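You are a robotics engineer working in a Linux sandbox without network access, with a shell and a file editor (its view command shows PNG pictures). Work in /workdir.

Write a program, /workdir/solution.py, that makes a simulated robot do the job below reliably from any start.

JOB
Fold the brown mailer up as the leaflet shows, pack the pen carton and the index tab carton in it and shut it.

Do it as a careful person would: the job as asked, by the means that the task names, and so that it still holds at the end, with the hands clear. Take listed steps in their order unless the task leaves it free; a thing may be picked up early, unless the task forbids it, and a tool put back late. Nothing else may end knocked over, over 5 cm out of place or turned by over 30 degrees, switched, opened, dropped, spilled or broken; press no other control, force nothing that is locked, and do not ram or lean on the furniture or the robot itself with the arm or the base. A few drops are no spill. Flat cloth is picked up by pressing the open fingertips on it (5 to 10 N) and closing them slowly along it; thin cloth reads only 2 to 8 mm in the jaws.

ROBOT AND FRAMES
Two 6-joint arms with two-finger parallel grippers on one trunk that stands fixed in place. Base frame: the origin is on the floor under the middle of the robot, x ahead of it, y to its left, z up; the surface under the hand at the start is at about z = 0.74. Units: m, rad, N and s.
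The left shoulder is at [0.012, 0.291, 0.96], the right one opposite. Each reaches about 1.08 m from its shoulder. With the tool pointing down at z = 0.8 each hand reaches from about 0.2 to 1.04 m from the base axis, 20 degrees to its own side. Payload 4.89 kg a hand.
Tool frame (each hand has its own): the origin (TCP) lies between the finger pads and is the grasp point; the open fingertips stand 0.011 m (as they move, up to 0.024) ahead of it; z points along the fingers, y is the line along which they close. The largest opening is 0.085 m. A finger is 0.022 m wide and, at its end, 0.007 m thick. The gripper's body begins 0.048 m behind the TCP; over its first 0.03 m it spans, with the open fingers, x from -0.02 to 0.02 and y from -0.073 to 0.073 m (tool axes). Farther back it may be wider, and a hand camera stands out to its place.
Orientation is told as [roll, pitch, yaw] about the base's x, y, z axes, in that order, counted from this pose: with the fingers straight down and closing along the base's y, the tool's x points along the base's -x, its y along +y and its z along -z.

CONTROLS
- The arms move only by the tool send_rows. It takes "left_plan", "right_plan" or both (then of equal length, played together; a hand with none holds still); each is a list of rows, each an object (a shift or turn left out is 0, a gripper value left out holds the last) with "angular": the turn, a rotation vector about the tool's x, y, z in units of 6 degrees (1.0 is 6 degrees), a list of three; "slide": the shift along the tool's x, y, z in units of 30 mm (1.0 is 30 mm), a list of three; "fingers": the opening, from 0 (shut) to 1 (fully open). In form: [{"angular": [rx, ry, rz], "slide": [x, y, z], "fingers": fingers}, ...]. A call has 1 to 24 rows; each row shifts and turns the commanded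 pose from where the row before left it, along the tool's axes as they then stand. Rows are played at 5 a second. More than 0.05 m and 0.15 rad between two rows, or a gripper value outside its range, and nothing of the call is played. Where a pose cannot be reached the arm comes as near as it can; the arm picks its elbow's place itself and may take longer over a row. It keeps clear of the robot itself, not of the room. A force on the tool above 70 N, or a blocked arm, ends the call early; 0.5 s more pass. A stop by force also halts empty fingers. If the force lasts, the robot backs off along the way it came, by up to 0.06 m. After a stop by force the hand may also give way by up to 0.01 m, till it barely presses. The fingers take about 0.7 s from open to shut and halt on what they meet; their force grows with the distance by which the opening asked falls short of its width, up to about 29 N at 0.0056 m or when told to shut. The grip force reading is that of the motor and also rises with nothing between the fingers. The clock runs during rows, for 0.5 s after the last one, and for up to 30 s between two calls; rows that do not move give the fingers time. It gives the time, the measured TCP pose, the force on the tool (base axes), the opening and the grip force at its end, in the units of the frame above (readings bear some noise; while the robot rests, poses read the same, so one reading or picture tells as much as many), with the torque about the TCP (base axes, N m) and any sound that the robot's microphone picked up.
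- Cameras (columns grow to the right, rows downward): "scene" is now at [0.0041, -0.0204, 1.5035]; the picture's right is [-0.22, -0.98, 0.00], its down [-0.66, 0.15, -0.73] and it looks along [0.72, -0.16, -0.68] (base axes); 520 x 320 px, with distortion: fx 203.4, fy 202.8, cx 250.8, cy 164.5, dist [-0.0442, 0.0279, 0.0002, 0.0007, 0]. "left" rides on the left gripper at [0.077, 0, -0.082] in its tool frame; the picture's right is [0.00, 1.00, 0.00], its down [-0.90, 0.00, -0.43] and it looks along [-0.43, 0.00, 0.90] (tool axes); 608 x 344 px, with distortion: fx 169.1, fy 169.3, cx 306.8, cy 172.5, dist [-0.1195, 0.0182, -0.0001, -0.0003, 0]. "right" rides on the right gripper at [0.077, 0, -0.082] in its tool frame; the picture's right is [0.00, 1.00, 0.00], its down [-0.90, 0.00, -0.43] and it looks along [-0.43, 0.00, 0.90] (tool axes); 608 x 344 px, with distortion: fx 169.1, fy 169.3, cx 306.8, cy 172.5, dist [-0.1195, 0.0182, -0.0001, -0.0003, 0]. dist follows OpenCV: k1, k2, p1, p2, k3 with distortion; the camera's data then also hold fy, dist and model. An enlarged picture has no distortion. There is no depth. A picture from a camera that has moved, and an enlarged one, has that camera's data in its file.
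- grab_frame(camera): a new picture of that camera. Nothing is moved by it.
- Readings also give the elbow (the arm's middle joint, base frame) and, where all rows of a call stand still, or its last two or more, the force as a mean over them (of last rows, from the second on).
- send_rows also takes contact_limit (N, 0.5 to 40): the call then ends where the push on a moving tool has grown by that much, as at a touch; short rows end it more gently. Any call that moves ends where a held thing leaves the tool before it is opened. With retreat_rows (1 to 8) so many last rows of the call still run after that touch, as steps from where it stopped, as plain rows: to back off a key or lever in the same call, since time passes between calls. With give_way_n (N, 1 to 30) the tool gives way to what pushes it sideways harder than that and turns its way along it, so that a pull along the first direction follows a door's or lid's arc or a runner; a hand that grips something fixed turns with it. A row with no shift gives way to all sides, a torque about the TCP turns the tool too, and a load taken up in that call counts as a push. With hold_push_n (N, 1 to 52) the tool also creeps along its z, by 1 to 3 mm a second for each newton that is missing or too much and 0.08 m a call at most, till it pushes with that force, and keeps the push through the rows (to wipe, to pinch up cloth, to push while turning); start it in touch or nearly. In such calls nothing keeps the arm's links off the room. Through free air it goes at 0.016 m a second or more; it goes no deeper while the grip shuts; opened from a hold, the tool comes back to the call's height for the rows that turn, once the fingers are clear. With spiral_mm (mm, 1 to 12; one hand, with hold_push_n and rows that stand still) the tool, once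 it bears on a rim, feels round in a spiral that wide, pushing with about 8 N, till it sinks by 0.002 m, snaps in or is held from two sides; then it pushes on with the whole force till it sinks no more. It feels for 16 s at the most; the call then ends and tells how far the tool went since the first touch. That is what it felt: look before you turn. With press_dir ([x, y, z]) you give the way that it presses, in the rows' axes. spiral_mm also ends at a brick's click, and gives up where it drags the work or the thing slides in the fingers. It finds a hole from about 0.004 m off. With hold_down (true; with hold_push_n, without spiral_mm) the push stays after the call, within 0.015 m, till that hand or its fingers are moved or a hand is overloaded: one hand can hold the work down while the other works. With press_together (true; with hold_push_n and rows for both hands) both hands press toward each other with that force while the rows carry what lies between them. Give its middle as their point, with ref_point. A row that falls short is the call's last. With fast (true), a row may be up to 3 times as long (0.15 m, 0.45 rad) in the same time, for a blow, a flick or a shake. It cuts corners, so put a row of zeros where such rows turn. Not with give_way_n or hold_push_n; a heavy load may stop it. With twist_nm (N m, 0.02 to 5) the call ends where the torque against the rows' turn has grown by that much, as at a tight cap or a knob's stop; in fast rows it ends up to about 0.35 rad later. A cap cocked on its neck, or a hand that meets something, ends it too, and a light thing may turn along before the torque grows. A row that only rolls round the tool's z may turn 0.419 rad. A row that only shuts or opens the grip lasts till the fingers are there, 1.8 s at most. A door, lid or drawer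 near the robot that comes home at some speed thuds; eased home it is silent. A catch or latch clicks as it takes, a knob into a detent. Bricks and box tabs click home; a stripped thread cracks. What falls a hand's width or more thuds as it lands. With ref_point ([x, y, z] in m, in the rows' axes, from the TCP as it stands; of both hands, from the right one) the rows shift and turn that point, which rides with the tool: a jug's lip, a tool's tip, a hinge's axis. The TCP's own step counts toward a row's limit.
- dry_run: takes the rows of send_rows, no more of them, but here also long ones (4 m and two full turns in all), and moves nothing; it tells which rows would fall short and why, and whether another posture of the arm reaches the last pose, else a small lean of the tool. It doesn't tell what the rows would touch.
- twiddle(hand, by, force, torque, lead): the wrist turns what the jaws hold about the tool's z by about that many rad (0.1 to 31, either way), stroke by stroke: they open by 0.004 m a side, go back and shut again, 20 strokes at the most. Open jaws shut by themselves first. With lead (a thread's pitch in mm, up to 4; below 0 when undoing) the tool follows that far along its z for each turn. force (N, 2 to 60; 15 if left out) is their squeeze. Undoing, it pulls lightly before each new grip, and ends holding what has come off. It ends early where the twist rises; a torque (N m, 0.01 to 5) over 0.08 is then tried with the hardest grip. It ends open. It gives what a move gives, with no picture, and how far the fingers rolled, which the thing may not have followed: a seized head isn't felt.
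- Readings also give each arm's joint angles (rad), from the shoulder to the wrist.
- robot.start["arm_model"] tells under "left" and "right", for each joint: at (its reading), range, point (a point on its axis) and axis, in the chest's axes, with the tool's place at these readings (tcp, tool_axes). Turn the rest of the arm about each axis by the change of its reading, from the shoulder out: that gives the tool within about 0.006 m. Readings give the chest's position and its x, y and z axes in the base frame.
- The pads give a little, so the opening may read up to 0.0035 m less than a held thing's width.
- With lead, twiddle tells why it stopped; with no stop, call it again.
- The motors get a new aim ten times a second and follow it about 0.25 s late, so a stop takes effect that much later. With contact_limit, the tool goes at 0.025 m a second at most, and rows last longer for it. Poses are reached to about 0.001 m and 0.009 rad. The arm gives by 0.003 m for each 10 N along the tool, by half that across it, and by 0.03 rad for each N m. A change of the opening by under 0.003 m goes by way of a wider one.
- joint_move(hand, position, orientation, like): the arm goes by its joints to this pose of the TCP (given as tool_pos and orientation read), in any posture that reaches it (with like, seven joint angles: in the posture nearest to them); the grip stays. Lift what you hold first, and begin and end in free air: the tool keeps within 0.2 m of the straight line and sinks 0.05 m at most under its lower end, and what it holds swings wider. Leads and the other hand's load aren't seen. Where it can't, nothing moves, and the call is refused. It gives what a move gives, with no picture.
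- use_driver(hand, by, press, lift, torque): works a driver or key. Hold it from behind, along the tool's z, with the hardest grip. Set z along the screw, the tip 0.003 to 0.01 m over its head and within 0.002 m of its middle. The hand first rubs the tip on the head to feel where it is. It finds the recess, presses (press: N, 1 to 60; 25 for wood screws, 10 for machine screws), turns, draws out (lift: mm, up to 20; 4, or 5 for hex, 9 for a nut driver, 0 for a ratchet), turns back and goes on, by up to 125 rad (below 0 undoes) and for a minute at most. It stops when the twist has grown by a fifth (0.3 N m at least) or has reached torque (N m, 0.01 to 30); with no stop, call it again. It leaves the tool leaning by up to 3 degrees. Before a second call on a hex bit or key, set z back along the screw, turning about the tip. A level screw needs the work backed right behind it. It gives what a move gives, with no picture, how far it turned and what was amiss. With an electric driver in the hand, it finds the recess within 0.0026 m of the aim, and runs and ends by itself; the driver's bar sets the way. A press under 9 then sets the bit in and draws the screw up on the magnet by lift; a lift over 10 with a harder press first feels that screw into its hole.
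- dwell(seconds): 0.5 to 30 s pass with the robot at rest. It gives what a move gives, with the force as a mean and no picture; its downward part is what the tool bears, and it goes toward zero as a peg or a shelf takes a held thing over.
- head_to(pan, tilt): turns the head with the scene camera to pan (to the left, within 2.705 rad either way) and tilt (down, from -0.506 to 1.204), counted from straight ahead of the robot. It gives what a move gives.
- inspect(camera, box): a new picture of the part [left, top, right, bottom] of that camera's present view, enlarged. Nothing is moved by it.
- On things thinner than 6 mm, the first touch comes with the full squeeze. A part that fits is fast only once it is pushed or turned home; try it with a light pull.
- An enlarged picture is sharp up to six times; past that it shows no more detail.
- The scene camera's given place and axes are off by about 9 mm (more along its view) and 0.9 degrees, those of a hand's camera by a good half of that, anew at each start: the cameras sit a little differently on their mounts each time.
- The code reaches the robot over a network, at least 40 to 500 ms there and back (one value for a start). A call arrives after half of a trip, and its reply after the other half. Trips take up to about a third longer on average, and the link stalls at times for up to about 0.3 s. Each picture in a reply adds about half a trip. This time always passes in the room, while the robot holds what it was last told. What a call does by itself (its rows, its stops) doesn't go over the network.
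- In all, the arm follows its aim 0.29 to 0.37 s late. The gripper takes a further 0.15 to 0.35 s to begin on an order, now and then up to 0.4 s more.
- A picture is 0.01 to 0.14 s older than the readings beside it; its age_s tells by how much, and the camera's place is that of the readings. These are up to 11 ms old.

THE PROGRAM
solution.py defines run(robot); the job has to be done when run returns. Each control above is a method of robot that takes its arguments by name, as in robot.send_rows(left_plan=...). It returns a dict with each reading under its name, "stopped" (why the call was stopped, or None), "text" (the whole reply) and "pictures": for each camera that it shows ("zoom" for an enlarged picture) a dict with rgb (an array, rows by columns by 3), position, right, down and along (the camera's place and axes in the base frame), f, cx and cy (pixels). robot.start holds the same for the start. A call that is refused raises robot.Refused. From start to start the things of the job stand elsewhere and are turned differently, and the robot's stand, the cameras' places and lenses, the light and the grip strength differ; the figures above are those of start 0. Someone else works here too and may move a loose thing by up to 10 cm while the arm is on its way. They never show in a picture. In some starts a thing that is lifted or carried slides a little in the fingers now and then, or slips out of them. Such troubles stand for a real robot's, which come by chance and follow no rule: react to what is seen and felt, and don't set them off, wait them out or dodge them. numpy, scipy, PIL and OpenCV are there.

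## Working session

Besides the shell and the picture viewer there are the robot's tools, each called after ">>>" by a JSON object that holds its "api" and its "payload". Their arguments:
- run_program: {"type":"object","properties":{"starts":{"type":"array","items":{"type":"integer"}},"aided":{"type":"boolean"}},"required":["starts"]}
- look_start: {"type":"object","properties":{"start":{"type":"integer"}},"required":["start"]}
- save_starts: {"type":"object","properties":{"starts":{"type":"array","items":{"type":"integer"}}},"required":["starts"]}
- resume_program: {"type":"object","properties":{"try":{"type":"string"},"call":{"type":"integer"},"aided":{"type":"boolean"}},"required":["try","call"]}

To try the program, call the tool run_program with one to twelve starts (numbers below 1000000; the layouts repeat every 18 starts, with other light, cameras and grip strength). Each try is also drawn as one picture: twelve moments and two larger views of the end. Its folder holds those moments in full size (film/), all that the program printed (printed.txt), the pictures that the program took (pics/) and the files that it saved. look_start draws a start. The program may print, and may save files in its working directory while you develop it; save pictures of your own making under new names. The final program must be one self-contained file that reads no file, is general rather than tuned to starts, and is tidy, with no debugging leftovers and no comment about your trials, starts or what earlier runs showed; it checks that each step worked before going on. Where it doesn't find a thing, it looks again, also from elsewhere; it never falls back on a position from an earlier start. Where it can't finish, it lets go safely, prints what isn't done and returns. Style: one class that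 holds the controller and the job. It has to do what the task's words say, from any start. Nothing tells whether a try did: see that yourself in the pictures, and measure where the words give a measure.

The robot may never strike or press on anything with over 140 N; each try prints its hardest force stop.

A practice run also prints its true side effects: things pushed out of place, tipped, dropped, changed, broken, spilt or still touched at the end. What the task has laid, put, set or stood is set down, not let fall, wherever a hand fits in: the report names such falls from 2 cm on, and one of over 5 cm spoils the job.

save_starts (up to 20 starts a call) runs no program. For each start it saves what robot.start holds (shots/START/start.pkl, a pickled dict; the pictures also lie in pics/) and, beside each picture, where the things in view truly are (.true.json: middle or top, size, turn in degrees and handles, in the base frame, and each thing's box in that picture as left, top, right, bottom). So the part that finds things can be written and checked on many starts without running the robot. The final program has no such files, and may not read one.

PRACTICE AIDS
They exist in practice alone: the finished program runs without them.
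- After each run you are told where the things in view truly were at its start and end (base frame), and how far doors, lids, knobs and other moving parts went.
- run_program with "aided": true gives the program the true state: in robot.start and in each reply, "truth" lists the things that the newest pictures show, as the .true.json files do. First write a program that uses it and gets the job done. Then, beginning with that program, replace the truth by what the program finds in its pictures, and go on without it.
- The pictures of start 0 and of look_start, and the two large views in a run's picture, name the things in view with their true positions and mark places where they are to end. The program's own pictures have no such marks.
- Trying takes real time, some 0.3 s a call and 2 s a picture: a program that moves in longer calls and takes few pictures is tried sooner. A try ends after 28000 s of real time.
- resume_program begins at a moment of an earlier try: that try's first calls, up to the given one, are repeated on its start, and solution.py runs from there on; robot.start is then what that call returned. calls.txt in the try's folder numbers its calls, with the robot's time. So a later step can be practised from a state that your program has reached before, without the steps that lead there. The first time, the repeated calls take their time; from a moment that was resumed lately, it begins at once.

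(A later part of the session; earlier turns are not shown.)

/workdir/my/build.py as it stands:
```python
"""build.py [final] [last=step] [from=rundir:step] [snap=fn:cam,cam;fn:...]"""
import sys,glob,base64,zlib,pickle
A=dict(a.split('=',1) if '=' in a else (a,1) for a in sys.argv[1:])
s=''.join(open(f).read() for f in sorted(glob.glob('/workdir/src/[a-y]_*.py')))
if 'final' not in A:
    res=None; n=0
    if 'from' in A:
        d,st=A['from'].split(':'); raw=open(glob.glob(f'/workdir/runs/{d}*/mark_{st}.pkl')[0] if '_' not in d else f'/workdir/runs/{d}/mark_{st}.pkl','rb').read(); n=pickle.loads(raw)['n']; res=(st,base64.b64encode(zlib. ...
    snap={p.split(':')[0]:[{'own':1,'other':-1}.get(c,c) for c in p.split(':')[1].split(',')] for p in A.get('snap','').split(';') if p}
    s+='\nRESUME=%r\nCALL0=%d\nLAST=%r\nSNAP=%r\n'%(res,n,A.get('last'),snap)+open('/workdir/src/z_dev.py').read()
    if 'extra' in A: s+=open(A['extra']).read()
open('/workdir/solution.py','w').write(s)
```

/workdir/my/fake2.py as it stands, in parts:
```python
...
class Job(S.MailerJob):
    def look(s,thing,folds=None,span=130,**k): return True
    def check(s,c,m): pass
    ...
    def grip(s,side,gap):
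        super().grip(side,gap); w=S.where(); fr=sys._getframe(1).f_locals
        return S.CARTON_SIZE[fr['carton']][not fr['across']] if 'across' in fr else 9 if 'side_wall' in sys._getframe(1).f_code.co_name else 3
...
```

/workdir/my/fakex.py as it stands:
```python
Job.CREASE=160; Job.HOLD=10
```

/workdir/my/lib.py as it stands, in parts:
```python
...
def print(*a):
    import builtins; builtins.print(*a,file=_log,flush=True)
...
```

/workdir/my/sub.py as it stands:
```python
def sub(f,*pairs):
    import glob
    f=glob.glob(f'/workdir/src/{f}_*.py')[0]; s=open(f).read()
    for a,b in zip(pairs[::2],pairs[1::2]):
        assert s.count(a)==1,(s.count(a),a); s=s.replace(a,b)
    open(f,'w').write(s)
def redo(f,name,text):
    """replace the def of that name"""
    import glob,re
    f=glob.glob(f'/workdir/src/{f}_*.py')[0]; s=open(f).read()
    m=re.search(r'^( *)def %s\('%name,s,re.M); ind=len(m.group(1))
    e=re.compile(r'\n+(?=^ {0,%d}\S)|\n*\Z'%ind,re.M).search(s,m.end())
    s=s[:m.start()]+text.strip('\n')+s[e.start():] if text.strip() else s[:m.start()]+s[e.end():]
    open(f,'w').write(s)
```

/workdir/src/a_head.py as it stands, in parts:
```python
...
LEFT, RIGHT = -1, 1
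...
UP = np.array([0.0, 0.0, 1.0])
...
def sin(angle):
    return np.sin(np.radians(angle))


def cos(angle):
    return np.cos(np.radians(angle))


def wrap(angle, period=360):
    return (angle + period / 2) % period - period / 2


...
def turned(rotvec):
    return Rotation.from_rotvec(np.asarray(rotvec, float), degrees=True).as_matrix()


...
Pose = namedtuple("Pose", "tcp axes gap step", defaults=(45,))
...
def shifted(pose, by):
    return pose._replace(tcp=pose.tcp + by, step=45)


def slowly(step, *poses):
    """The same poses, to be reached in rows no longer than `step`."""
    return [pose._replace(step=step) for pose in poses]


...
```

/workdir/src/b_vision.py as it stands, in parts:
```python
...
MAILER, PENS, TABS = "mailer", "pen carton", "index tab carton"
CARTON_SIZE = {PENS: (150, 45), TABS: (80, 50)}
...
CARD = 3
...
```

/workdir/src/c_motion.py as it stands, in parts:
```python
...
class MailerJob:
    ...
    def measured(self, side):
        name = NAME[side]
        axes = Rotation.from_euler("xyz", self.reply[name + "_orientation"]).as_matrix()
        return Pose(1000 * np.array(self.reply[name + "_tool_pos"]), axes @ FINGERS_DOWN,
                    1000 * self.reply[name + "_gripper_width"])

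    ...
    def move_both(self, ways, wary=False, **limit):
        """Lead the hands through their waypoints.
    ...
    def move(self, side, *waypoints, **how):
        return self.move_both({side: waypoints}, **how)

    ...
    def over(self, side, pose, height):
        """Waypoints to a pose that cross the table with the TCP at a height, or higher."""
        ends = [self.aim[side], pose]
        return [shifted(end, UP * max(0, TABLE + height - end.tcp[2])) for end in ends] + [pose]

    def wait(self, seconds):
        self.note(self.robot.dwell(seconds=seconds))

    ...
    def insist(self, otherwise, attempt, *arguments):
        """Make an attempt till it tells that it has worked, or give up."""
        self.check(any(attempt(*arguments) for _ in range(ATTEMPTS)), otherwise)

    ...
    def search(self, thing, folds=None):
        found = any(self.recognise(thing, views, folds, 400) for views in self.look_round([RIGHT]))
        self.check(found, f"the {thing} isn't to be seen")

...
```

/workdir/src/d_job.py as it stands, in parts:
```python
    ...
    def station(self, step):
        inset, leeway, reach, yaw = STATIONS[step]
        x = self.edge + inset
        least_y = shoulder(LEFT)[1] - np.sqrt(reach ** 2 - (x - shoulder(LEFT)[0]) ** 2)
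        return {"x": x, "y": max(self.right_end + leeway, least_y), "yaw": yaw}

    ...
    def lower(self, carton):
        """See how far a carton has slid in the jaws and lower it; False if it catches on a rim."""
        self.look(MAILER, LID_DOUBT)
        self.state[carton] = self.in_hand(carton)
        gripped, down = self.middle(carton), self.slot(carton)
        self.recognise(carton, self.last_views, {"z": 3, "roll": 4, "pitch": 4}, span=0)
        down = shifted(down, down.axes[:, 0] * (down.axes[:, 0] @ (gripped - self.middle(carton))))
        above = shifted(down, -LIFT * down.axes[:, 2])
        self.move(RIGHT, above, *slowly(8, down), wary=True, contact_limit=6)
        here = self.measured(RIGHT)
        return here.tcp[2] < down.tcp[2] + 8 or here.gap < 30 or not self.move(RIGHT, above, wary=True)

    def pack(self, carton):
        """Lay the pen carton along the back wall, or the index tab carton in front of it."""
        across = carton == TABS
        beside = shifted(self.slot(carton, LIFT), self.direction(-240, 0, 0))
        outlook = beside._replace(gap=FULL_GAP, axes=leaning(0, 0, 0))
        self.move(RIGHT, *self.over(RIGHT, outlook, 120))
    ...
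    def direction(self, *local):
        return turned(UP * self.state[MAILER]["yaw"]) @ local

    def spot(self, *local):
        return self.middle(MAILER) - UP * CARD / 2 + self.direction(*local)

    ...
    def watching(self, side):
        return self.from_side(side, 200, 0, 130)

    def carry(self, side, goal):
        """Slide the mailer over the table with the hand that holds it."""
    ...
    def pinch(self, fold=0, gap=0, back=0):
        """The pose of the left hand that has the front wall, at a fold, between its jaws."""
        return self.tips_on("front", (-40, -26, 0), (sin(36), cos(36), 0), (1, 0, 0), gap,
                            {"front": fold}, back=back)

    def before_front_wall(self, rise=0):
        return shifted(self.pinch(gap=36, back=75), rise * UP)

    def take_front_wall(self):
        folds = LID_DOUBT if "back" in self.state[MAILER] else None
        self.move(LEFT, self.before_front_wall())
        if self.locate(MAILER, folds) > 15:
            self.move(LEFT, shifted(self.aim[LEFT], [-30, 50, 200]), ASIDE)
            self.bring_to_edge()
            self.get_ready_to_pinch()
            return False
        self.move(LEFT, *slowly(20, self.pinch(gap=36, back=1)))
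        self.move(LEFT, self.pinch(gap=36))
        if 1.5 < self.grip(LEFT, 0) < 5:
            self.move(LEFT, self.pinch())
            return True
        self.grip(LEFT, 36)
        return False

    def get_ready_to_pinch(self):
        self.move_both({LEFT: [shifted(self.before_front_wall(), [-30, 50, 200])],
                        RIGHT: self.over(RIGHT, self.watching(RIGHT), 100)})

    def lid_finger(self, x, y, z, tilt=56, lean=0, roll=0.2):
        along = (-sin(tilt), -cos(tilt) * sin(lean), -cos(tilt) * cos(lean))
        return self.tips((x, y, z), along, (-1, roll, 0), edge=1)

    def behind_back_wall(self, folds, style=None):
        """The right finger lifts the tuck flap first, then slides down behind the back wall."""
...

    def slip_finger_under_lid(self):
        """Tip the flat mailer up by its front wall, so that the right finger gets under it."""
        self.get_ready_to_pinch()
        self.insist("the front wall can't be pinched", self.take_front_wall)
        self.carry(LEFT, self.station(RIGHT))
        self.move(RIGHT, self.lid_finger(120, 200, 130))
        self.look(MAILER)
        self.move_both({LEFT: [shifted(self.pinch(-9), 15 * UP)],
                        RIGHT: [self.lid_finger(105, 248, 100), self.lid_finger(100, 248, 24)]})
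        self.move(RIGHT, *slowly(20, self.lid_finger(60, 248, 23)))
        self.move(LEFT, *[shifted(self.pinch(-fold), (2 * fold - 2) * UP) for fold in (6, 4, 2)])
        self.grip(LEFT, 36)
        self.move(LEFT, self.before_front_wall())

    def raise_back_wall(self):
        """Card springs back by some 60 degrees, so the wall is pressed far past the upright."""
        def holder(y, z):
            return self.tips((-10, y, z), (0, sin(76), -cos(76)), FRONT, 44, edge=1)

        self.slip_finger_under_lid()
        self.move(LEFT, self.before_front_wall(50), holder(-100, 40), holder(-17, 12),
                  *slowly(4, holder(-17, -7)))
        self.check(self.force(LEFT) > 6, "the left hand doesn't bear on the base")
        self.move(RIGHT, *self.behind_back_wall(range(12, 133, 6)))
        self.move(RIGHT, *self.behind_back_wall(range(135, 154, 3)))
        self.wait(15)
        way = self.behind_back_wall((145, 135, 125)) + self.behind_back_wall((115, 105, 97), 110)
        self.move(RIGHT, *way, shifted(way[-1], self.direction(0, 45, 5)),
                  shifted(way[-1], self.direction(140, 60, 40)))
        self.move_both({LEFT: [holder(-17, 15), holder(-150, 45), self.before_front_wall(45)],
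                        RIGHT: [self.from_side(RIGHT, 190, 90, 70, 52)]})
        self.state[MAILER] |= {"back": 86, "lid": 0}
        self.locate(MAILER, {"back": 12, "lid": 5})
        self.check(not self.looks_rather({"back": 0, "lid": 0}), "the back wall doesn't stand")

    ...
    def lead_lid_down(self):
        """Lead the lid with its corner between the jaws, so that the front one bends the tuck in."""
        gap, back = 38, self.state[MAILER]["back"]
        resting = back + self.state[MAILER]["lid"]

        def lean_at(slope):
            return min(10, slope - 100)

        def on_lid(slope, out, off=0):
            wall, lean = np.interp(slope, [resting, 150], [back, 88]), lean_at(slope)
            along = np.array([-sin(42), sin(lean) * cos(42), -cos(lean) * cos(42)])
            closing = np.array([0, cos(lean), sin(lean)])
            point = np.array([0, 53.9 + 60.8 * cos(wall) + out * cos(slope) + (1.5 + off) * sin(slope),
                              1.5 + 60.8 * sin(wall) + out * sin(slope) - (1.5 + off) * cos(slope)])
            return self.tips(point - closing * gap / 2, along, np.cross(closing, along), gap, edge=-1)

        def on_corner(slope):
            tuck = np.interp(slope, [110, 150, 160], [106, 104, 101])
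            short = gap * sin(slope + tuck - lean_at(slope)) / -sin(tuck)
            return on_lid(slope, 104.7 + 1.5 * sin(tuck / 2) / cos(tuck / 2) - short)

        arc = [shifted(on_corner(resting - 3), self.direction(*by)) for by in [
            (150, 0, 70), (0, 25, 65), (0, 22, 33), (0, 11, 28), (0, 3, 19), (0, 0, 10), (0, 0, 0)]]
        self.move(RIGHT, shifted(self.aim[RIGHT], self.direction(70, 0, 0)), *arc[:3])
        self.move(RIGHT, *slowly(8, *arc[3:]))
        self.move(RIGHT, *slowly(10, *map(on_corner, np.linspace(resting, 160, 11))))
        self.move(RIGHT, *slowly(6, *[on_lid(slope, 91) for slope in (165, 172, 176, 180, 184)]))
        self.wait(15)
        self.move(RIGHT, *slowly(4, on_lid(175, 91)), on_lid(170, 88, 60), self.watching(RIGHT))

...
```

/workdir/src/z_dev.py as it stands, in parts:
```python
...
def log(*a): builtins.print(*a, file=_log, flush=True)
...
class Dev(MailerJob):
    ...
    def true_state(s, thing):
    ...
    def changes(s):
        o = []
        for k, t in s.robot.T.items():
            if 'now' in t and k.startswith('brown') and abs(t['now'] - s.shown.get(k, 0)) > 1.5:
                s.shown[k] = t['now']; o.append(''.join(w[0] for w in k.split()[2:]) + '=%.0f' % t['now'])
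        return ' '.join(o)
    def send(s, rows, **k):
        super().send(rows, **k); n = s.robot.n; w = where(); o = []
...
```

View /workdir/runs/042_start11/film.png

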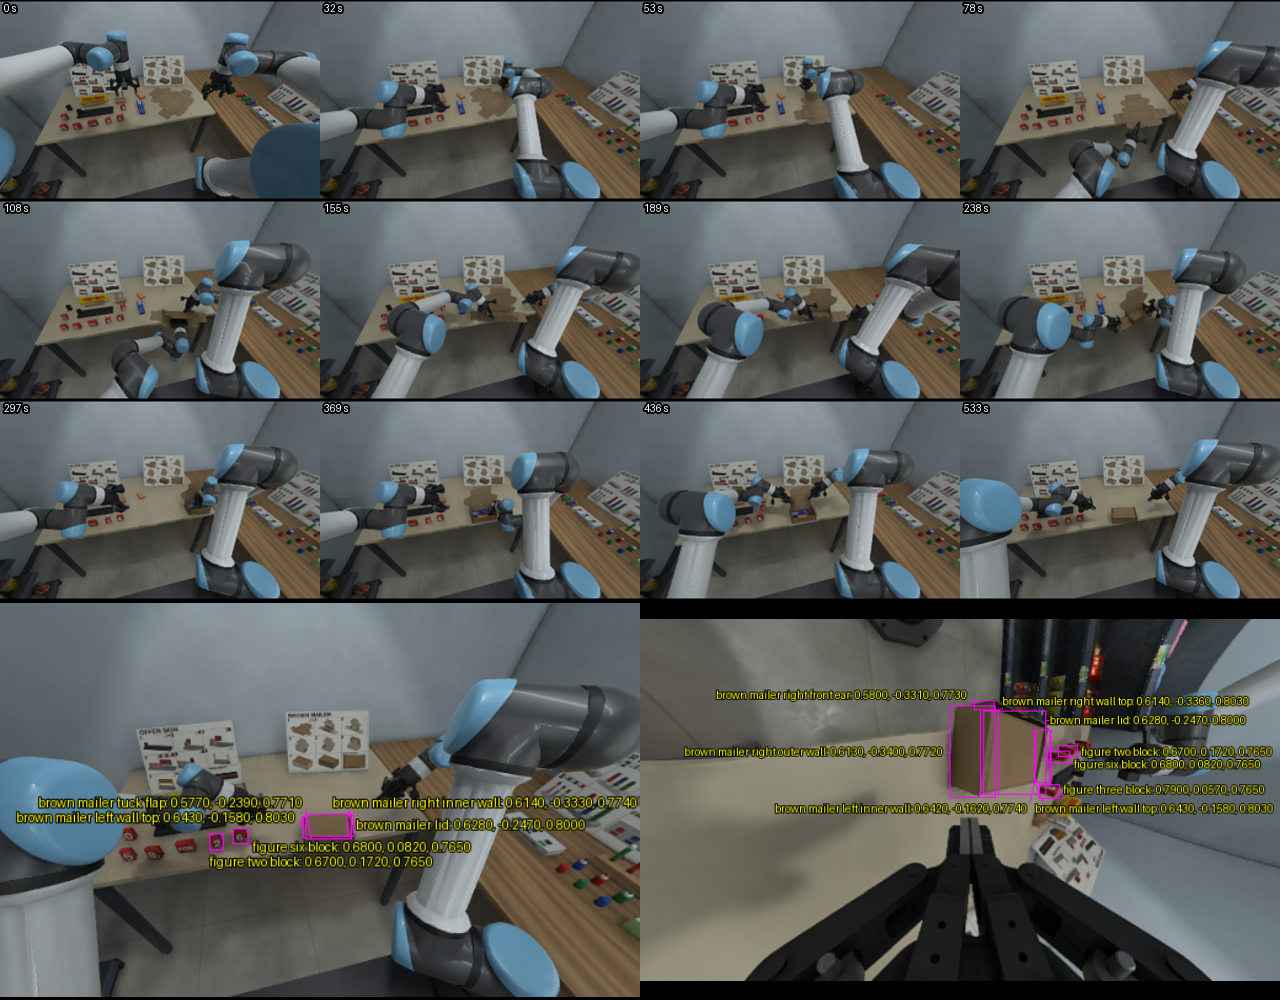

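```bash
cd /workdir && cp -r src src_bak42 && for s in 4 11 15; do grep -E "SEE.*(pack:96[0-9] ind|push_pens_back.*pen )|SEE.*lower.*ind|lead_lid" runs/042_start$s/log.txt | sed 's/ \+/ /g' | cut -c1-110; grep -E "SEE.*pack:.*mai" runs/042_start$s/log.txt | tail -1 | cut -c1-110; done | grep -vE "\[3(2[5-9]|31) 5[6-9]"; cat > /tmp/e3.py <<'EOF'
from sub import *
redo('d','slip_finger_under_lid','''
    def break_back_crease(self):
        """Lift the base while the back wall is held flat, so that this crease gives and no other."""
        def on_back_wall(z):
            return self.lid_finger(30, 74, z, tilt=20, lean=10, roll=0)

        def lifted(fold):
            hinge, swing = self.spot(0, 53.9, CARD / 2), turned(self.direction(-fold, 0, 0))
            return Pose(hinge + swing @ (held.tcp - hinge), swing @ held.axes, 0)

        held = self.aim[LEFT]
        self.move(RIGHT, *self.over(RIGHT, on_back_wall(25), 90), *slowly(5, on_back_wall(4)))
        self.move(LEFT, *map(lifted, (8, 16, 24, 32, 40, 48)))
        self.move(LEFT, *map(lifted, (40, 32, 24)))
        self.move_both({LEFT: [lifted(fold) for fold in (18, 12, 6, 0)],
                        RIGHT: [on_back_wall(z) for z in (12, 30, 70, 110)]})

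    def slip_finger_under_lid(self):
        """Tip the mailer by its front wall till the right finger fits under the tuck flap."""
        self.move(RIGHT, self.lid_finger(130, 200, 140))
        self.state[MAILER] |= {"back": 18, "lid": 0}
        self.check(self.look(MAILER, {"back": 10, "roll": 2}, span=0), "the mailer isn't to be seen")
        slope = self.state[MAILER]["back"] + self.state[MAILER].pop("roll")
        under = self.behind_back_wall([max(slope - 1, 10)])[0]
        beside = shifted(under, self.direction(45, 0, 0))
        if slope < 11:
            self.move(LEFT, shifted(self.pinch(slope - 11), 2 * (11 - slope) * UP))
        self.move(RIGHT, shifted(beside, 60 * UP), beside, under)
        self.move(LEFT, self.pinch())
        self.grip(LEFT, 36)
        self.move(LEFT, self.before_front_wall())
        return slope
''')
sub('d','''        self.slip_finger_under_lid()
''','''        self.get_ready_to_pinch()
        self.insist("the front wall can't be pinched", self.take_front_wall)
        self.carry(LEFT, self.station(RIGHT))
        self.look(MAILER)
        self.break_back_crease()
        slope = self.slip_finger_under_lid()
''','self.behind_back_wall(range(12, 133, 6))','self.behind_back_wall(np.linspace(slope + 6, 132, 20))',
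'''        here = self.measured(RIGHT)
        return here.tcp[2] < down.tcp[2] + 8 or here.gap < 30 or not self.move(RIGHT, above, wary=True)''',
'''        here = self.measured(RIGHT)
        if here.tcp[2] > down.tcp[2] + 8:
            return here.gap < 30 or not self.move(RIGHT, above, wary=True)
        if carton == TABS:
            # Against the pen carton, it leaves room for the tuck flap behind the front wall.
            snug = shifted(self.aim[RIGHT], self.direction(0, 7, 1))
            self.move(RIGHT, *slowly(3, snug), wary=True)
        return True''',
'''        def on_lid(slope, out, off=0):''','''        def on_lid(slope, out, off=0, gap=60):''',
'''            return on_lid(slope, 104.7 + 1.5 * sin(tuck / 2) / cos(tuck / 2) - short)''','''            return on_lid(slope, 104.7 + 1.5 * sin(tuck / 2) / cos(tuck / 2) - short, gap=gap)''',
'''        gap, back = 38, self.state[MAILER]["back"]''','''        back = self.state[MAILER]["back"]''',
'def on_corner(slope):','def on_corner(slope, gap=38):',
'''        self.move(RIGHT, *slowly(6, *[on_lid(slope, 91) for slope in (165, 172, 176, 180, 184)]))
        self.wait(15)
        self.move(RIGHT, *slowly(4, on_lid(175, 91)), on_lid(170, 88, 60), self.watching(RIGHT))''',
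'''        self.move(RIGHT, *slowly(6, *[on_lid(slope, 75) for slope in (164, 168, 172, 176, 180, 186)]))
        self.wait(10)
        self.move(RIGHT, *slowly(4, on_lid(175, 75)), on_lid(175, 75, 60), self.watching(RIGHT))''')
sub('z',"""        return ' '.join(o)
""","""        m = s.true_state(MAILER)
        for c in CARTON_SIZE:
            t = s.true_state(c)
            if t and m:
                p = np.array([t['x'] - m['x'], t['y'] - m['y'], 0]) @ turned(UP * m['yaw']); ins = abs(p[0]) < 90 and abs(p[1]) < 55
                p = np.array([p[0], p[1], wrap(t['yaw'] - m['yaw'], 180)] if ins else [t['x'], t['y'], t['yaw']])
                if t['z'] < 25 and abs(p - s.shown.get(c, 999)).max() > 2.5: s.shown[c] = p; o.append('%s%s(%.0f,%.0f,%.0f)' % (c[:3].upper(), 'in' if ins else '', *p))
        return ' '.join(o)
""")
EOF
PYTHONPATH=my python /tmp/e3.py && python my/build.py && echo 4 8 11 15 | xargs -P4 -n1 python my/fake2.py 2>&1 | cut -c1-100
```

```text
 SEE[197] push_pens_back:975 pen ok 99/138 (794,-551,90) err 2.2 0.3 -0.1 | 
 SEE[234] lower:940 ind ok 63/90 (742,-553,90) err 1.3 -0.4 0.7 z=85(85) roll=2 pitch=-1 | 
 SEE[245] pack:962 ind ok 38/90 38/90 (742,-550,90) err 2.4 -0.7 0.6 | 
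  SEE[241] pack:961 mai ok 343/583 343/583 342/582 343/583 (764,-552,-91) err 1.2 -0.5 -0.1 back=83(84) lid=1(
 SEE[190] push_pens_back:975 pen ok 103/138 (690,-549,90) err 0.9 0.9 -0.3 | 
 SEE[217] lower:940 ind ok 65/90 (637,-549,90) err -0.4 1.4 -0.3 z=82(82) roll=2 pitch=-1 | 
 SEE[228] pack:962 ind ok 41/90 41/90 (639,-547,89) err 1.2 0.8 -0.3 | 
[309 492s] lead_lid_down:1342 L e-0,1,6 F12 w50 R F0 w38 
[310 494s] lead_lid_down:1343 L e-0,0,6 F11 w50 R F5 w39 l=2 tf=101 
[311 498s] lead_lid_down:1344 L e-0,1,6 F11 w50 R e1,-1,8 F23 w41 fw=83 l=63 rwt=81 tf=93 
[312 500s] lead_lid_down:1345 R e8,-5,38 F4 w39 l=61 tf=98 stopped in row 7 (right hand): the held thing left 
[313 502s] lead_lid_down:1345 L e-2,0,5 F11 w51 R F7 w39 lfe=90 l=91 tf=88 
[315 522s] lead_lid_down:1347 L e-1,-0,4 F12 w51 R F1 w0 bw=91 
  SEE[224] pack:961 mai ok 325/567 324/567 325/566 325/567 (661,-549,-91) err -0.9 1.8 -0.1 back=82(83) lid=-1
 SEE[181] push_pens_back:975 pen ok 111/138 (745,-456,89) err 1.5 0.3 0.4 | 
 SEE[209] lower:940 ind ok 59/90 (689,-456,91) err 0.0 0.1 0.7 z=82(82) roll=2 pitch=-2 | 
 SEE[220] pack:962 ind ok 35/90 35/90 (696,-454,89) err 1.6 -0.2 0.2 | 
[300 468s] lead_lid_down:1342 L e3,-1,6 F12 w51 R e1,-3,-0 F1 w38 
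[301 470s] lead_lid_down:1343 L e3,-1,6 F12 w51 R e1,-3,2 F6 w39 l=4 tf=97 
[302 475s] lead_lid_down:1344 L e3,-1,6 F11 w51 R e2,-2,7 F18 w42 fw=83 l=66 tf=92 
[303 476s] lead_lid_down:1345 R e15,-2,29 F1 w36 l=72 tf=98 stopped in row 4 (right hand): the held thing left
[304 479s] lead_lid_down:1345 L e1,-1,6 F9 w52 R F5 w38 l=91 tf=88 
[306 499s] lead_lid_down:1347 L e1,-1,6 F13 w52 R F0 w0 bw=91 
  SEE[216] pack:961 mai ok 319/551 319/552 319/550 319/551 (714,-455,-91) err 0.3 1.2 -0.2 back=87(86) lid=-1(
start 4
   break_back_crease:1078 right table -4.5
Traceback (most recent call last):
  File "/workdir/my/fake2.py", line 64, in <module>
    F=Fake(n); J=Job(F); J.o=[]; print('start',n); J.run(); print('  edge',J.edge,J.right_end,'t %.0
                                                   ~~~~~^^
  File "/workdir/solution.py", line 1407, in run
    steps[0][1]()
    ~~~~~~~~~~~^^
  File "/workdir/solution.py", line 1110, in raise_back_wall
    slope = self.slip_finger_under_lid()
  File "/workdir/solution.py", line 1089, in slip_finger_under_lid
    slope = self.state[MAILER]["back"] + self.state[MAILER].pop("roll")
                                         ~~~~~~~~~~~~~~~~~~~~~~^^^^^^^^
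KeyError: 'roll'
start 15
   break_back_crease:1078 right table -4.5
Traceback (most recent call last):
  File "/workdir/my/fake2.py", line 64, in <module>
    F=Fake(n); J=Job(F); J.o=[]; print('start',n); J.run(); print('  edge',J.edge,J.right_end,'t %.0
                                                   ~~~~~^^
  File "/workdir/solution.py", line 1407, in run
    steps[0][1]()
    ~~~~~~~~~~~^^
  File "/workdir/solution.py", line 1110, in raise_back_wall
    slope = self.slip_finger_under_lid()
  File "/workdir/solution.py", line 1089, in slip_finger_under_lid
    slope = self.state[MAILER]["back"] + self.state[MAILER].pop("roll")
                                         ~~~~~~~~~~~~~~~~~~~~~~^^^^^^^^
KeyError: 'roll'
start 11
   break_back_crease:1078 right table -4.5
Traceback (most recent call last):
  File "/workdir/my/fake2.py", line 64, in <module>
    F=Fake(n); J=Job(F); J.o=[]; print('start',n); J.run(); print('  edge',J.edge,J.right_end,'t %.0
                                                   ~~~~~^^
  File "/workdir/solution.py", line 1407, in run
    steps[0][1]()
    ~~~~~~~~~~~^^
  File "/workdir/solution.py", line 1110, in raise_back_wall
    slope = self.slip_finger_under_lid()
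  File "/workdir/solution.py", line 1089, in slip_finger_under_lid
    slope = self.state[MAILER]["back"] + self.state[MAILER].pop("roll")
                                         ~~~~~~~~~~~~~~~~~~~~~~^^^^^^^^
KeyError: 'roll'
start 8
   bring_to_edge:836 right slack 0.020 row 10/24
   break_back_crease:1078 right table -4.5
Traceback (most recent call last):
  File "/workdir/my/fake2.py", line 64, in <module>
    F=Fake(n); J=Job(F); J.o=[]; print('start',n); J.run(); print('  edge',J.edge,J.right_end,'t %.0
                                                   ~~~~~^^
  File "/workdir/solution.py", line 1407, in run
    steps[0][1]()
    ~~~~~~~~~~~^^
  File "/workdir/solution.py", line 1110, in raise_back_wall
    slope = self.slip_finger_under_lid()
  File "/workdir/solution.py", line 1089, in slip_finger_under_lid
    slope = self.state[MAILER]["back"] + self.state[MAILER].pop("roll")
                                         ~~~~~~~~~~~~~~~~~~~~~~^^^^^^^^
KeyError: 'roll'
```

```bash
cd /workdir && PYTHONPATH=my python - <<'EOF'
from sub import *
sub('d','{"back": 18, "lid": 0}','{"back": 18, "lid": 0, "roll": 0}','[110, 150, 160], [106, 104, 101]','[110, 150, 160], [111, 115, 108]')
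EOF
python my/build.py && echo 4 8 11 15 | xargs -P4 -n1 python my/fake2.py 2>&1 | cut -c1-100
```

```text
start 4
   break_back_crease:1078 right table -4.5
  edge 690.5 -700 t 410 parkp(134,-59,44)(120,-35,-16) push(73,-389,-97) dragm(27,-319,-97) dragi(16
start 11
   break_back_crease:1078 right table -4.5
  edge 588.5 -695 t 398 push(122,-398,-97) dragm(32,-392,-97) dragi(279,-128,21)
start 15
   break_back_crease:1078 right table -4.5
  edge 639.5 -600 t 386 dragm(32,-313,-108) dragi(221,-102,-44)
start 8
   bring_to_edge:836 right slack 0.020 row 10/24
   break_back_crease:1078 right table -4.5
  edge 590.0 -645 t 414 parkp(131,-125,-80)(140,-70,-20) push(54,-421,-120) dragm(65,-366,-120) push
```

>>> {"api": "run_program", "payload": {"starts": [8,18,21,24], "aided": true}}

```text
start 8: the program ran to its end; ended at 624 s after 347 calls; force stops 0; side effects: none; picture: runs/043_start8/film.png
truly, at the start (base frame, m): brown mailer middle [0.789, -0.335, 0.741], turned -180.0 degrees; pen carton middle [0.721, -0.124, 0.749], turned -80.0 degrees; brown mailer inside top [0.789, -0.339, 0.743], turned -180.0 degrees; index tab carton middle [0.902, -0.12, 0.749], turned -4.0 degrees; brown mailer right inner wall middle [0.598, -0.335, 0.741], turned to -0.0 degrees (shut 90.0, open 0.0); figure six block middle [0.68, 0.132, 0.765], turned -93.0 degrees; brown mailer right wall top middle [0.631, -0.335, 0.741], turned to -0.0 degrees (shut 90.0, open 0.0); brown mailer right outer wall middle [0.665, -0.335, 0.741], turned to -0.0 degrees (shut 90.0, open 0.0); figure two block middle [0.67, 0.222, 0.765], turned -84.0 degrees; brown mailer right back ear middle [0.675, -0.418, 0.741], turned to 0.0 degrees (shut 90.0, open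 0.0); figure three block middle [0.79, 0.107, 0.765], turned -85.0 degrees; brown mailer right front ear middle [0.675, -0.252, 0.741], turned to -0.0 degrees (shut 90.0, open 0.0); brown mailer right lid wing middle [0.685, -0.503, 0.741], turned to 0.0 degrees (shut 90.0, open 0.0); grooved post middle [0.9, 0.099, 0.798], turned -180.0 degrees; word block middle [0.67, 0.332, 0.765], turned -92.0 degrees
truly, at the end (base frame, m): brown mailer middle [0.647, -0.24, 0.741], turned -92.0 degrees; brown mailer left wall top middle [0.65, -0.15, 0.803], turned to 81.8 degrees (shut 90.0, open 0.0); brown mailer right wall top middle [0.644, -0.33, 0.803], turned to 81.6 degrees (shut 90.0, open 0.0); brown mailer left outer wall middle [0.65, -0.147, 0.772], turned to 89.6 degrees (shut 90.0, open 0.0); brown mailer right outer wall middle [0.643, -0.333, 0.772], turned to 89.6 degrees (shut 90.0, open 0.0); brown mailer left inner wall middle [0.65, -0.154, 0.773], turned to 97.5 degrees (shut 90.0, open 0.0); brown mailer left front ear middle [0.616, -0.149, 0.773], turned to 89.7 degrees (shut 90.0, open 0.0); brown mailer left lid wing middle [0.65, -0.158, 0.778], turned to 89.1 degrees (shut 90.0, open 0.0); brown mailer right inner wall middle [0.644, -0.326, 0.774], turned to 97.7 degrees (shut 90.0, open 0.0); brown mailer right front ear middle [0.61, -0.329, 0.773], turned to 89.4 degrees (shut 90.0, open 0.0); figure six block middle [0.68, 0.132, 0.765], turned -93.0 degrees; figure three block middle [0.79, 0.107, 0.765], turned -85.0 degrees; brown mailer lid middle [0.647, -0.24, 0.8], turned to 91.3 degrees (shut 90.0, open 0.0); brown mailer tuck flap middle [0.595, -0.238, 0.771], turned to 88.1 degrees (shut 90.0, open 0.0); brown mailer front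 wall middle [0.589, -0.238, 0.771], turned to 83.0 degrees (shut 90.0, open 0.0); brown mailer back wall middle [0.7, -0.242, 0.772], turned to 91.2 degrees (shut 90.0, open 0.0)
truly, parts that move: brown mailer right inner wall turns from 90 (shut) to 0 (open) degrees: -0 at the start, -0 to 108.6 on the way, 97.7 at the end; brown mailer right wall top turns from 90 (shut) to 0 (open) degrees: -0 at the start, -0 to 98 on the way, 81.6 at the end; brown mailer right outer wall turns from 90 (shut) to 0 (open) degrees: -0 at the start, -0.1 to 90 on the way, 89.6 at the end; brown mailer right back ear turns from 90 (shut) to 0 (open) degrees: 0 at the start, -34.7 to 157.3 on the way, 89.5 at the end; brown mailer right front ear turns from 90 (shut) to 0 (open) degrees: -0 at the start, -0 to 154.5 on the way, 89.4 at the end; brown mailer right lid wing turns from 90 (shut) to 0 (open) degrees: 0 at the start, -0.3 to 172 on the way, 89.1 at the end; brown mailer back wall turns from 90 (shut) to 0 (open) degrees: -0 at the start, -0 to 148.5 on the way, 91.2 at the end; brown mailer left outer wall turns from 90 (shut) to 0 (open) degrees: -0 at the start, -0 to 90.4 on the way, 89.6 at the end

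start 18: the program ran to its end; ended at 637 s after 403 calls; force stops 0; side effects: none; picture: runs/043_start18/film.png
truly, at the start (base frame, m): brown mailer middle [0.826, -0.365, 0.741], turned 74.0 degrees; pen carton middle [0.766, 0.045, 0.749], turned -124.0 degrees; brown mailer inside top [0.823, -0.364, 0.743], turned 74.0 degrees; index tab carton middle [0.954, -0.038, 0.749], turned -12.0 degrees; figure six block middle [0.73, 0.182, 0.765], turned -93.0 degrees; brown mailer left lid wing middle [0.636, -0.418, 0.741], turned to 0.0 degrees (shut 90.0, open 0.0); figure two block middle [0.72, 0.272, 0.765], turned -84.0 degrees; figure three block middle [0.84, 0.157, 0.765], turned -85.0 degrees; brown mailer tuck flap middle [0.59, -0.296, 0.741], turned to -0.0 degrees (shut 90.0, open 0.0); brown mailer left back ear middle [0.715, -0.451, 0.741], turned to 0.0 degrees (shut 90.0, open 0.0); brown mailer lid middle [0.666, -0.318, 0.741], turned to -0.0 degrees (shut 90.0, open 0.0); brown mailer back wall middle [0.745, -0.341, 0.741], turned to -0.0 degrees (shut 90.0, open 0.0); brown mailer left wall top middle [0.782, -0.517, 0.741], turned to 0.0 degrees (shut 90.0, open 0.0); brown mailer left inner wall middle [0.772, -0.549, 0.741], turned to 0.0 degrees (shut 90.0, open 0.0); brown mailer left outer wall middle [0.791, -0.484, 0.741], turned to -0.0 degrees (shut 90.0, open 0.0); brown mailer right lid wing middle [0.695, -0.218, 0.741], turned to 0.0 degrees (shut 90.0, open 0.0)
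truly, at the end (base frame, m): brown mailer middle [0.693, -0.192, 0.741], turned -91.0 degrees; brown mailer left wall top middle [0.695, -0.102, 0.803], turned to 80.7 degrees (shut 90.0, open 0.0); brown mailer right wall top middle [0.691, -0.282, 0.803], turned to 81.3 degrees (shut 90.0, open 0.0); brown mailer left outer wall middle [0.695, -0.098, 0.772], turned to 89.6 degrees (shut 90.0, open 0.0); brown mailer right outer wall middle [0.691, -0.285, 0.772], turned to 89.6 degrees (shut 90.0, open 0.0); brown mailer left inner wall middle [0.694, -0.106, 0.774], turned to 98.5 degrees (shut 90.0, open 0.0); brown mailer left front ear middle [0.661, -0.101, 0.773], turned to 89.4 degrees (shut 90.0, open 0.0); brown mailer left lid wing middle [0.695, -0.11, 0.778], turned to 89.2 degrees (shut 90.0, open 0.0); brown mailer right inner wall middle [0.691, -0.278, 0.774], turned to 97.9 degrees (shut 90.0, open 0.0); brown mailer right front ear middle [0.657, -0.281, 0.773], turned to 89.4 degrees (shut 90.0, open 0.0); figure six block middle [0.73, 0.182, 0.765], turned -93.0 degrees; brown mailer lid middle [0.693, -0.192, 0.8], turned to 91.3 degrees (shut 90.0, open 0.0); figure three block middle [0.84, 0.157, 0.765], turned -85.0 degrees; brown mailer tuck flap middle [0.641, -0.191, 0.771], turned to 88.1 degrees (shut 90.0, open 0.0); brown mailer back wall middle [0.746, -0.193, 0.772], turned to 91.2 degrees (shut 90.0, open 0.0); brown mailer front wall middle [0.635, -0.191, 0.771], turned to 83.1 degrees (shut 90.0, open 0.0)
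truly, parts that move: brown mailer left lid wing turns from 90 (shut) to 0 (open) degrees: 0 at the start, 0 to 172 on the way, 89.2 at the end; brown mailer tuck flap turns from 90 (shut) to 0 (open) degrees: -0 at the start, -0 to 106.7 on the way, 88.1 at the end; brown mailer left back ear turns from 90 (shut) to 0 (open) degrees: 0 at the start, -44.1 to 163.7 on the way, 89.5 at the end; brown mailer lid turns from 90 (shut) to 0 (open) degrees: -0 at the start, -2.8 to 91.3 on the way, 91.3 at the end; brown mailer back wall turns from 90 (shut) to 0 (open) degrees: -0 at the start, -0.2 to 150.8 on the way, 91.2 at the end; brown mailer left wall top turns from 90 (shut) to 0 (open) degrees: 0 at the start, 0 to 97.8 on the way, 80.7 at the end; brown mailer left inner wall turns from 90 (shut) to 0 (open) degrees: 0 at the start, 0 to 108 on the way, 98.5 at the end; brown mailer left outer wall turns from 90 (shut) to 0 (open) degrees: -0 at the start, -0.1 to 90.3 on the way, 89.6 at the end

start 21: the program ran to its end; ended at 692 s after 343 calls; force stops 0; side effects: none; picture: runs/043_start21/film.png
truly, at the start (base frame, m): brown mailer middle [0.783, -0.368, 0.741], turned -124.0 degrees; pen carton middle [0.744, -0.121, 0.749], turned 89.0 degrees; brown mailer inside top [0.786, -0.37, 0.743], turned -124.0 degrees; index tab carton middle [0.963, -0.04, 0.749], turned 151.0 degrees; brown mailer right front ear middle [0.65, -0.416, 0.741], turned to -0.0 degrees (shut 90.0, open 0.0); brown mailer right inner wall middle [0.676, -0.526, 0.741], turned to 0.0 degrees (shut 90.0, open 0.0); brown mailer right wall top middle [0.694, -0.499, 0.741], turned to 0.0 degrees (shut 90.0, open 0.0); brown mailer right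 outer wall middle [0.713, -0.471, 0.741], turned to -0.0 degrees (shut 90.0, open 0.0); figure six block middle [0.73, 0.182, 0.765], turned -93.0 degrees; brown mailer front wall middle [0.713, -0.321, 0.741], turned to 0.0 degrees (shut 90.0, open 0.0); figure two block middle [0.72, 0.272, 0.765], turned -84.0 degrees; brown mailer right back ear middle [0.788, -0.509, 0.741], turned to 0.0 degrees (shut 90.0, open 0.0); figure three block middle [0.84, 0.157, 0.765], turned -85.0 degrees; brown mailer left front ear middle [0.778, -0.227, 0.741], turned to -0.0 degrees (shut 90.0, open 0.0); brown mailer back wall middle [0.853, -0.415, 0.741], turned to -0.0 degrees (shut 90.0, open 0.0); word block middle [0.72, 0.382, 0.765], turned -92.0 degrees
truly, at the end (base frame, m): brown mailer middle [0.698, -0.192, 0.741], turned -92.0 degrees; brown mailer left wall top middle [0.701, -0.101, 0.803], turned to 80.4 degrees (shut 90.0, open 0.0); brown mailer right wall top middle [0.695, -0.282, 0.803], turned to 81.6 degrees (shut 90.0, open 0.0); brown mailer left outer wall middle [0.701, -0.098, 0.772], turned to 89.6 degrees (shut 90.0, open 0.0); brown mailer right outer wall middle [0.695, -0.285, 0.772], turned to 89.6 degrees (shut 90.0, open 0.0); brown mailer left inner wall middle [0.701, -0.105, 0.774], turned to 98.8 degrees (shut 90.0, open 0.0); brown mailer left front ear middle [0.667, -0.1, 0.773], turned to 89.6 degrees (shut 90.0, open 0.0); brown mailer left lid wing middle [0.706, -0.111, 0.778], turned to 92.8 degrees (shut 90.0, open 0.0); brown mailer right inner wall middle [0.695, -0.278, 0.774], turned to 97.7 degrees (shut 90.0, open 0.0); brown mailer right front ear middle [0.661, -0.281, 0.773], turned to 89.6 degrees (shut 90.0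, open 0.0); figure six block middle [0.73, 0.182, 0.765], turned -93.0 degrees; figure three block middle [0.84, 0.157, 0.765], turned -85.0 degrees; brown mailer lid middle [0.703, -0.192, 0.8], turned to 95.2 degrees (shut 90.0, open 0.0); brown mailer tuck flap middle [0.649, -0.19, 0.771], turned to 83.7 degrees (shut 90.0, open 0.0); brown mailer back wall middle [0.753, -0.193, 0.772], turned to 87.2 degrees (shut 90.0, open 0.0); brown mailer front wall middle [0.64, -0.19, 0.771], turned to 82.9 degrees (shut 90.0, open 0.0)
truly, parts that move: brown mailer right front ear turns from 90 (shut) to 0 (open) degrees: -0 at the start, -0 to 153.1 on the way, 89.6 at the end; brown mailer right inner wall turns from 90 (shut) to 0 (open) degrees: 0 at the start, 0 to 109.8 on the way, 97.7 at the end; brown mailer right wall top turns from 90 (shut) to 0 (open) degrees: 0 at the start, 0 to 97.7 on the way, 81.6 at the end; brown mailer right outer wall turns from 90 (shut) to 0 (open) degrees: -0 at the start, -0 to 90.2 on the way, 89.6 at the end; brown mailer front wall turns from 90 (shut) to 0 (open) degrees: 0 at the start, -1 to 101.5 on the way, 82.9 at the end; brown mailer right back ear turns from 90 (shut) to 0 (open) degrees: 0 at the start, -41.9 to 158.9 on the way, 89.5 at the end; brown mailer left front ear turns from 90 (shut) to 0 (open) degrees: -0 at the start, -0 to 156.7 on the way, 89.6 at the end; brown mailer back wall turns from 90 (shut) to 0 (open) degrees: -0 at the start, -0.2 to 150.2 on the way, 87.2 at the end

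start 24: the program ran to its end; ended at 583 s after 316 calls; force stops 0; side effects: none; picture: runs/043_start24/film.png
truly, at the start (base frame, m): brown mailer middle [0.731, -0.361, 0.741], turned -108.0 degrees; pen carton middle [0.706, 0.004, 0.749], turned 69.0 degrees; brown mailer inside top [0.735, -0.362, 0.743], turned -108.0 degrees; index tab carton middle [0.96, -0.091, 0.749], turned 155.0 degrees; figure six block middle [0.68, 0.182, 0.765], turned -93.0 degrees; brown mailer right inner wall middle [0.672, -0.542, 0.741], turned to 0.0 degrees (shut 90.0, open 0.0); brown mailer right front ear middle [0.617, -0.443, 0.741], turned to -0.0 degrees (shut 90.0, open 0.0); brown mailer right wall top middle [0.682, -0.511, 0.741], turned to 0.0 degrees (shut 90.0, open 0.0); brown mailer right outer wall middle [0.692, -0.478, 0.741], turned to -0.0 degrees (shut 90.0, open 0.0); figure three block middle [0.79, 0.157, 0.765], turned -85.0 degrees; figure two block middle [0.67, 0.272, 0.765], turned -84.0 degrees; brown mailer right back ear middle [0.775, -0.494, 0.741], turned to 0.0 degrees (shut 90.0, open 0.0); brown mailer front wall middle [0.651, -0.334, 0.741], turned to 0.0 degrees (shut 90.0, open 0.0); grooved post middle [0.9, 0.149, 0.798], turned -180.0 degrees; grooved post middle [0.9, 0.201, 0.798], turned -180.0 degrees; brown mailer back wall middle [0.811, -0.387, 0.741], turned to -0.0 degrees (shut 90.0, open 0.0)
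truly, at the end (base frame, m): brown mailer middle [0.647, -0.239, 0.741], turned -91.0 degrees; brown mailer left wall top middle [0.649, -0.149, 0.803], turned to 77.9 degrees (shut 90.0, open 0.0); brown mailer right wall top middle [0.645, -0.33, 0.803], turned to 76.7 degrees (shut 90.0, open 0.0); brown mailer left outer wall middle [0.649, -0.146, 0.772], turned to 89.7 degrees (shut 90.0, open 0.0); brown mailer right outer wall middle [0.644, -0.333, 0.772], turned to 89.7 degrees (shut 90.0, open 0.0); brown mailer left inner wall middle [0.649, -0.153, 0.774], turned to 101.3 degrees (shut 90.0, open 0.0); brown mailer left lid wing middle [0.65, -0.158, 0.778], turned to 90.1 degrees (shut 90.0, open 0.0); brown mailer left front ear middle [0.615, -0.149, 0.773], turned to 89.4 degrees (shut 90.0, open 0.0); brown mailer right inner wall middle [0.645, -0.326, 0.774], turned to 102.5 degrees (shut 90.0, open 0.0); brown mailer right front ear middle [0.611, -0.329, 0.773], turned to 89.5 degrees (shut 90.0, open 0.0); brown mailer lid middle [0.647, -0.239, 0.8], turned to 91.2 degrees (shut 90.0, open 0.0); figure six block middle [0.68, 0.182, 0.765], turned -93.0 degrees; brown mailer back wall middle [0.7, -0.241, 0.772], turned to 91.2 degrees (shut 90.0, open 0.0); brown mailer tuck flap middle [0.595, -0.238, 0.771], turned to 88.2 degrees (shut 90.0, open 0.0); brown mailer front wall middle [0.589, -0.238, 0.771], turned to 82.9 degrees (shut 90.0, open 0.0); figure three block middle [0.79, 0.157, 0.765], turned -85.0 degrees
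truly, parts that move: brown mailer right inner wall turns from 90 (shut) to 0 (open) degrees: 0 at the start, 0 to 110.2 on the way, 102.5 at the end; brown mailer right front ear turns from 90 (shut) to 0 (open) degrees: -0 at the start, -0 to 154 on the way, 89.5 at the end; brown mailer right wall top turns from 90 (shut) to 0 (open) degrees: 0 at the start, 0 to 80.5 on the way, 76.7 at the end; brown mailer right outer wall turns from 90 (shut) to 0 (open) degrees: -0 at the start, -0 to 90.3 on the way, 89.7 at the end; brown mailer right back ear turns from 90 (shut) to 0 (open) degrees: 0 at the start, -27.9 to 159.4 on the way, 89.5 at the end; brown mailer front wall turns from 90 (shut) to 0 (open) degrees: 0 at the start, -0.5 to 102.8 on the way, 82.9 at the end; brown mailer back wall turns from 90 (shut) to 0 (open) degrees: -0 at the start, -0.1 to 146.8 on the way, 91.2 at the end; brown mailer left back ear turns from 90 (shut) to 0 (open) degrees: 0 at the start, -27.9 to 166.1 on the way, 89.5 at the end
```

```bash
cd /workdir && cp -r src src_bak43 && cat > my/sumr.py <<'EOF'
import sys,re,glob,collections
for d in [d for a in sys.argv[1:] for d in sorted(glob.glob(f'/workdir/runs/{a}*'))]:
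    print('==',d.split('/')[-1],open(d+'/printed.txt').read().strip()[:100]); A={}; key=[]; F=collections.defaultdict(int); odd=[]; last=None; cart=[]
    for l in open(d+'/log.txt'):
        m=re.match(r'\[(\d+) \d+s\] (\w+):',l) or re.match(r' *SEE\[(\d+)\] (\w+):',l)
        if not m: continue
        n,fn=m.groups(); see='SEE' in l
        if fn!=last:
            for k in {'slip_finger_under_lid':['bw'],'raise_front_wall':['bw','l'],'roll_side_wall':['bw','rbe' if 'lfe' not in A or A['lfe']<50 else 'lbe'],'lead_lid_down':['bw','l','tf','llw','rlw']}.get(fn,[]): key.append('%s=%d'%(k,A.get(k,0)))
            if key and key[-1]!='|': key.append('|')
        last=fn
        for k,v in re.findall(r' ([a-z]+)=(-?\d+)(?=\s)',l.split('|')[-1]): A[k]=int(v)
        cart+=re.findall(r'(?:PEN|IND)in\([^)]*\)',l)
        if see:
            e=re.search(r'err (\S+) (\S+) (\S+)',l)
            if ' NO ' in l or e and (max(abs(float(e[1])),abs(float(e[2])))>3.5 or abs(float(e[3]))>(1.5 if ' mai ' in l else 5)): odd.append(re.sub(r'( \d+/\d+)( \d+/\d+)*',r'\1',l.strip())[:110])
        else:
            for f in re.findall(r' F(\d+)',l): F[fn]=max(F[fn],int(f))
            t=re.search(r'(stopped in.{0,60}|\w+ hand out of reach|the \w+ \w+ (leant|struck).{0,30}|heard: thud|blocked.{0,40}|slid.{0,40})',l)
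            if t: odd.append(f'{n} {fn} {t[1]}')
    print('  ',*key,[c for c in cart if c[0]=='P'][-1:],[c for c in cart if c[0]=='I'][-1:])
    print('  ',*['%s:%d'%(k[:14],v) for k,v in F.items() if v>14])
    for o in odd[:10]: print('    ',o)
EOF
python my/sumr.py 043; my/L 043_start21 "break_back" "MARK raise_front"; my/L 043_start21 "MARK shut_lid"; ls runs/00[1-3]*/pics | head -20 | tr '\n' ' '
```

```text
== 043_start18 
   bw=16 | bw=90 l=0 | bw=87 rbe=91 | bw=87 lbe=95 | bw=87 l=-2 tf=53 llw=89 rlw=90 | ['PENin(-4,28,-1)'] ['INDin(-6,-19,-2)']
   break_back_cre:19 raise_back_wal:21 press_side_wal:48
     301 lower stopped in row 12 (right hand): the force on the tool changed by as mu
== 043_start21 
   bw=16 | bw=90 l=0 | bw=86 rbe=93 | bw=86 lbe=98 | bw=84 l=1 tf=54 llw=93 rlw=90 | ['PENin(1,28,0)'] ['INDin(-1,-20,0)']
   break_back_cre:15 raise_back_wal:18 press_side_wal:36
== 043_start24 
   bw=17 | bw=87 l=0 | bw=84 rbe=92 | bw=83 lbe=97 | bw=83 l=-1 tf=53 llw=90 rlw=88 | ['PENin(-0,30,-1)'] ['INDin(-1,-18,0)']
   break_back_cre:23 raise_back_wal:17 press_side_wal:48 release_wing:15
== 043_start8 
   bw=16 | bw=88 l=0 | bw=86 rbe=91 | bw=86 lbe=93 | bw=85 l=0 tf=55 llw=89 rlw=87 | ['PENin(2,30,0)'] ['INDin(-0,-20,-0)']
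   break_back_cre:19 raise_back_wal:16
     23 pick stopped in row 4 (right hand): the force on the tool changed by as muc
     152 press_side_wall_home stopped in row 4 (right hand): the held thing left the tool; the comma
     178 press_side_wall_home stopped in row 4 (left hand): the held thing left the tool; the comman
     245 lower stopped in row 12 (right hand): the force on the tool changed by as mu
[79 134s] break_back_crease:1078 R e3,0,6 F15 w0 
[80 136s] break_back_crease:1079 L F7 w3 R e4,-1,6 F14 w0 fw=2 bw=46 
[81 138s] break_back_crease:1080 L e1,1,2 F4 w3 R e3,0,6 F15 w0 fw=-1 bw=25 
[82 141s] break_back_crease:1081 L F2 w3 R e3,-2,1 F1 w0 bw=16 
[83 144s] slip_finger_under_lid:1086 R e4,-0,1 F0 w0 
 SEE[87] slip_finger_under_lid:1088 mai ok 409/651 (671,-316,-106) err 1.4 -0.7 -0.0 back=16(16) roll=-0 | 
[88 151s] slip_finger_under_lid:1094 L F4 w3 R e-2,-1,-2 F1 w0 
[89 152s] slip_finger_under_lid:1095 L F3 w3 
[90 155s] slip_finger_under_lid:1096 L F2 w36 
[91 156s] slip_finger_under_lid:1097 L e3,0,0 F1 w36 
[92 161s] raise_back_wall:1111 L e1,1,9 F17 w44 
[93 166s] raise_back_wall:1114 L e1,1,9 F16 w44 R F6 w0 bw=135 
[94 169s] raise_back_wall:1115 L e-1,1,9 F18 w44 R e1,-4,5 F14 w0 rbe=-26 bw=147 lbe=-26 
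[96 189s] raise_back_wall:1118 L e-1,1,9 F17 w44 R e-1,-2,-3 F1 w0 rbe=-22 bw=90 lbe=-22 
[97 195s] raise_back_wall:1120 L F1 w36 R e-2,-1,-2 F1 w0 
 SEE[101] raise_back_wall:1123 mai ok 388/561 (672,-314,-108) err -0.1 0.1 -0.2 back=88(90) lid=2(1) | 
MARK raise_front_wall call 101 real 234
MARK shut_lid call 331 real 873
[332 653s] lead_lid_down:1371 L e2,-1,7 F13 w50 R e1,-4,-0 F1 w38 
[333 656s] lead_lid_down:1372 L e2,-1,7 F10 w50 R e-0,-4,3 F6 w39 l=3 tf=104 
[334 660s] lead_lid_down:1373 L e2,-1,7 F11 w50 R e-0,-3,3 F4 w40 l=72 tf=94 
[335 664s] lead_lid_down:1374 L e2,-2,7 F11 w51 R e0,-3,3 F7 w61 l=95 tf=84 
[337 679s] lead_lid_down:1376 L e2,-2,7 F11 w50 R e-0,-3,0 F1 w0 bw=87 
[338 683s] shut_lid:1380 L e2,-1,1 F0 w0 
 SEE[343] shut_lid:1383 mai ok 567/593 (698,-192,-92) err -0.4 -0.7 0.2 back=85(87) lid=91(95) tuck=82(84) | 
END real 937
runs/002_start2/pics: 000_left.json 000_left.png 000_right.json 000_right.png 000_scene.json 000_scene.png 001_zoom.json 001_zoom.png 002_zoom.json 002_zoom.png 004_right.json 004_right.png 005_zoom.json 005_zoom.png  runs/003_start2/pics: 000_left.json 000_left.png 000_right.json 
```

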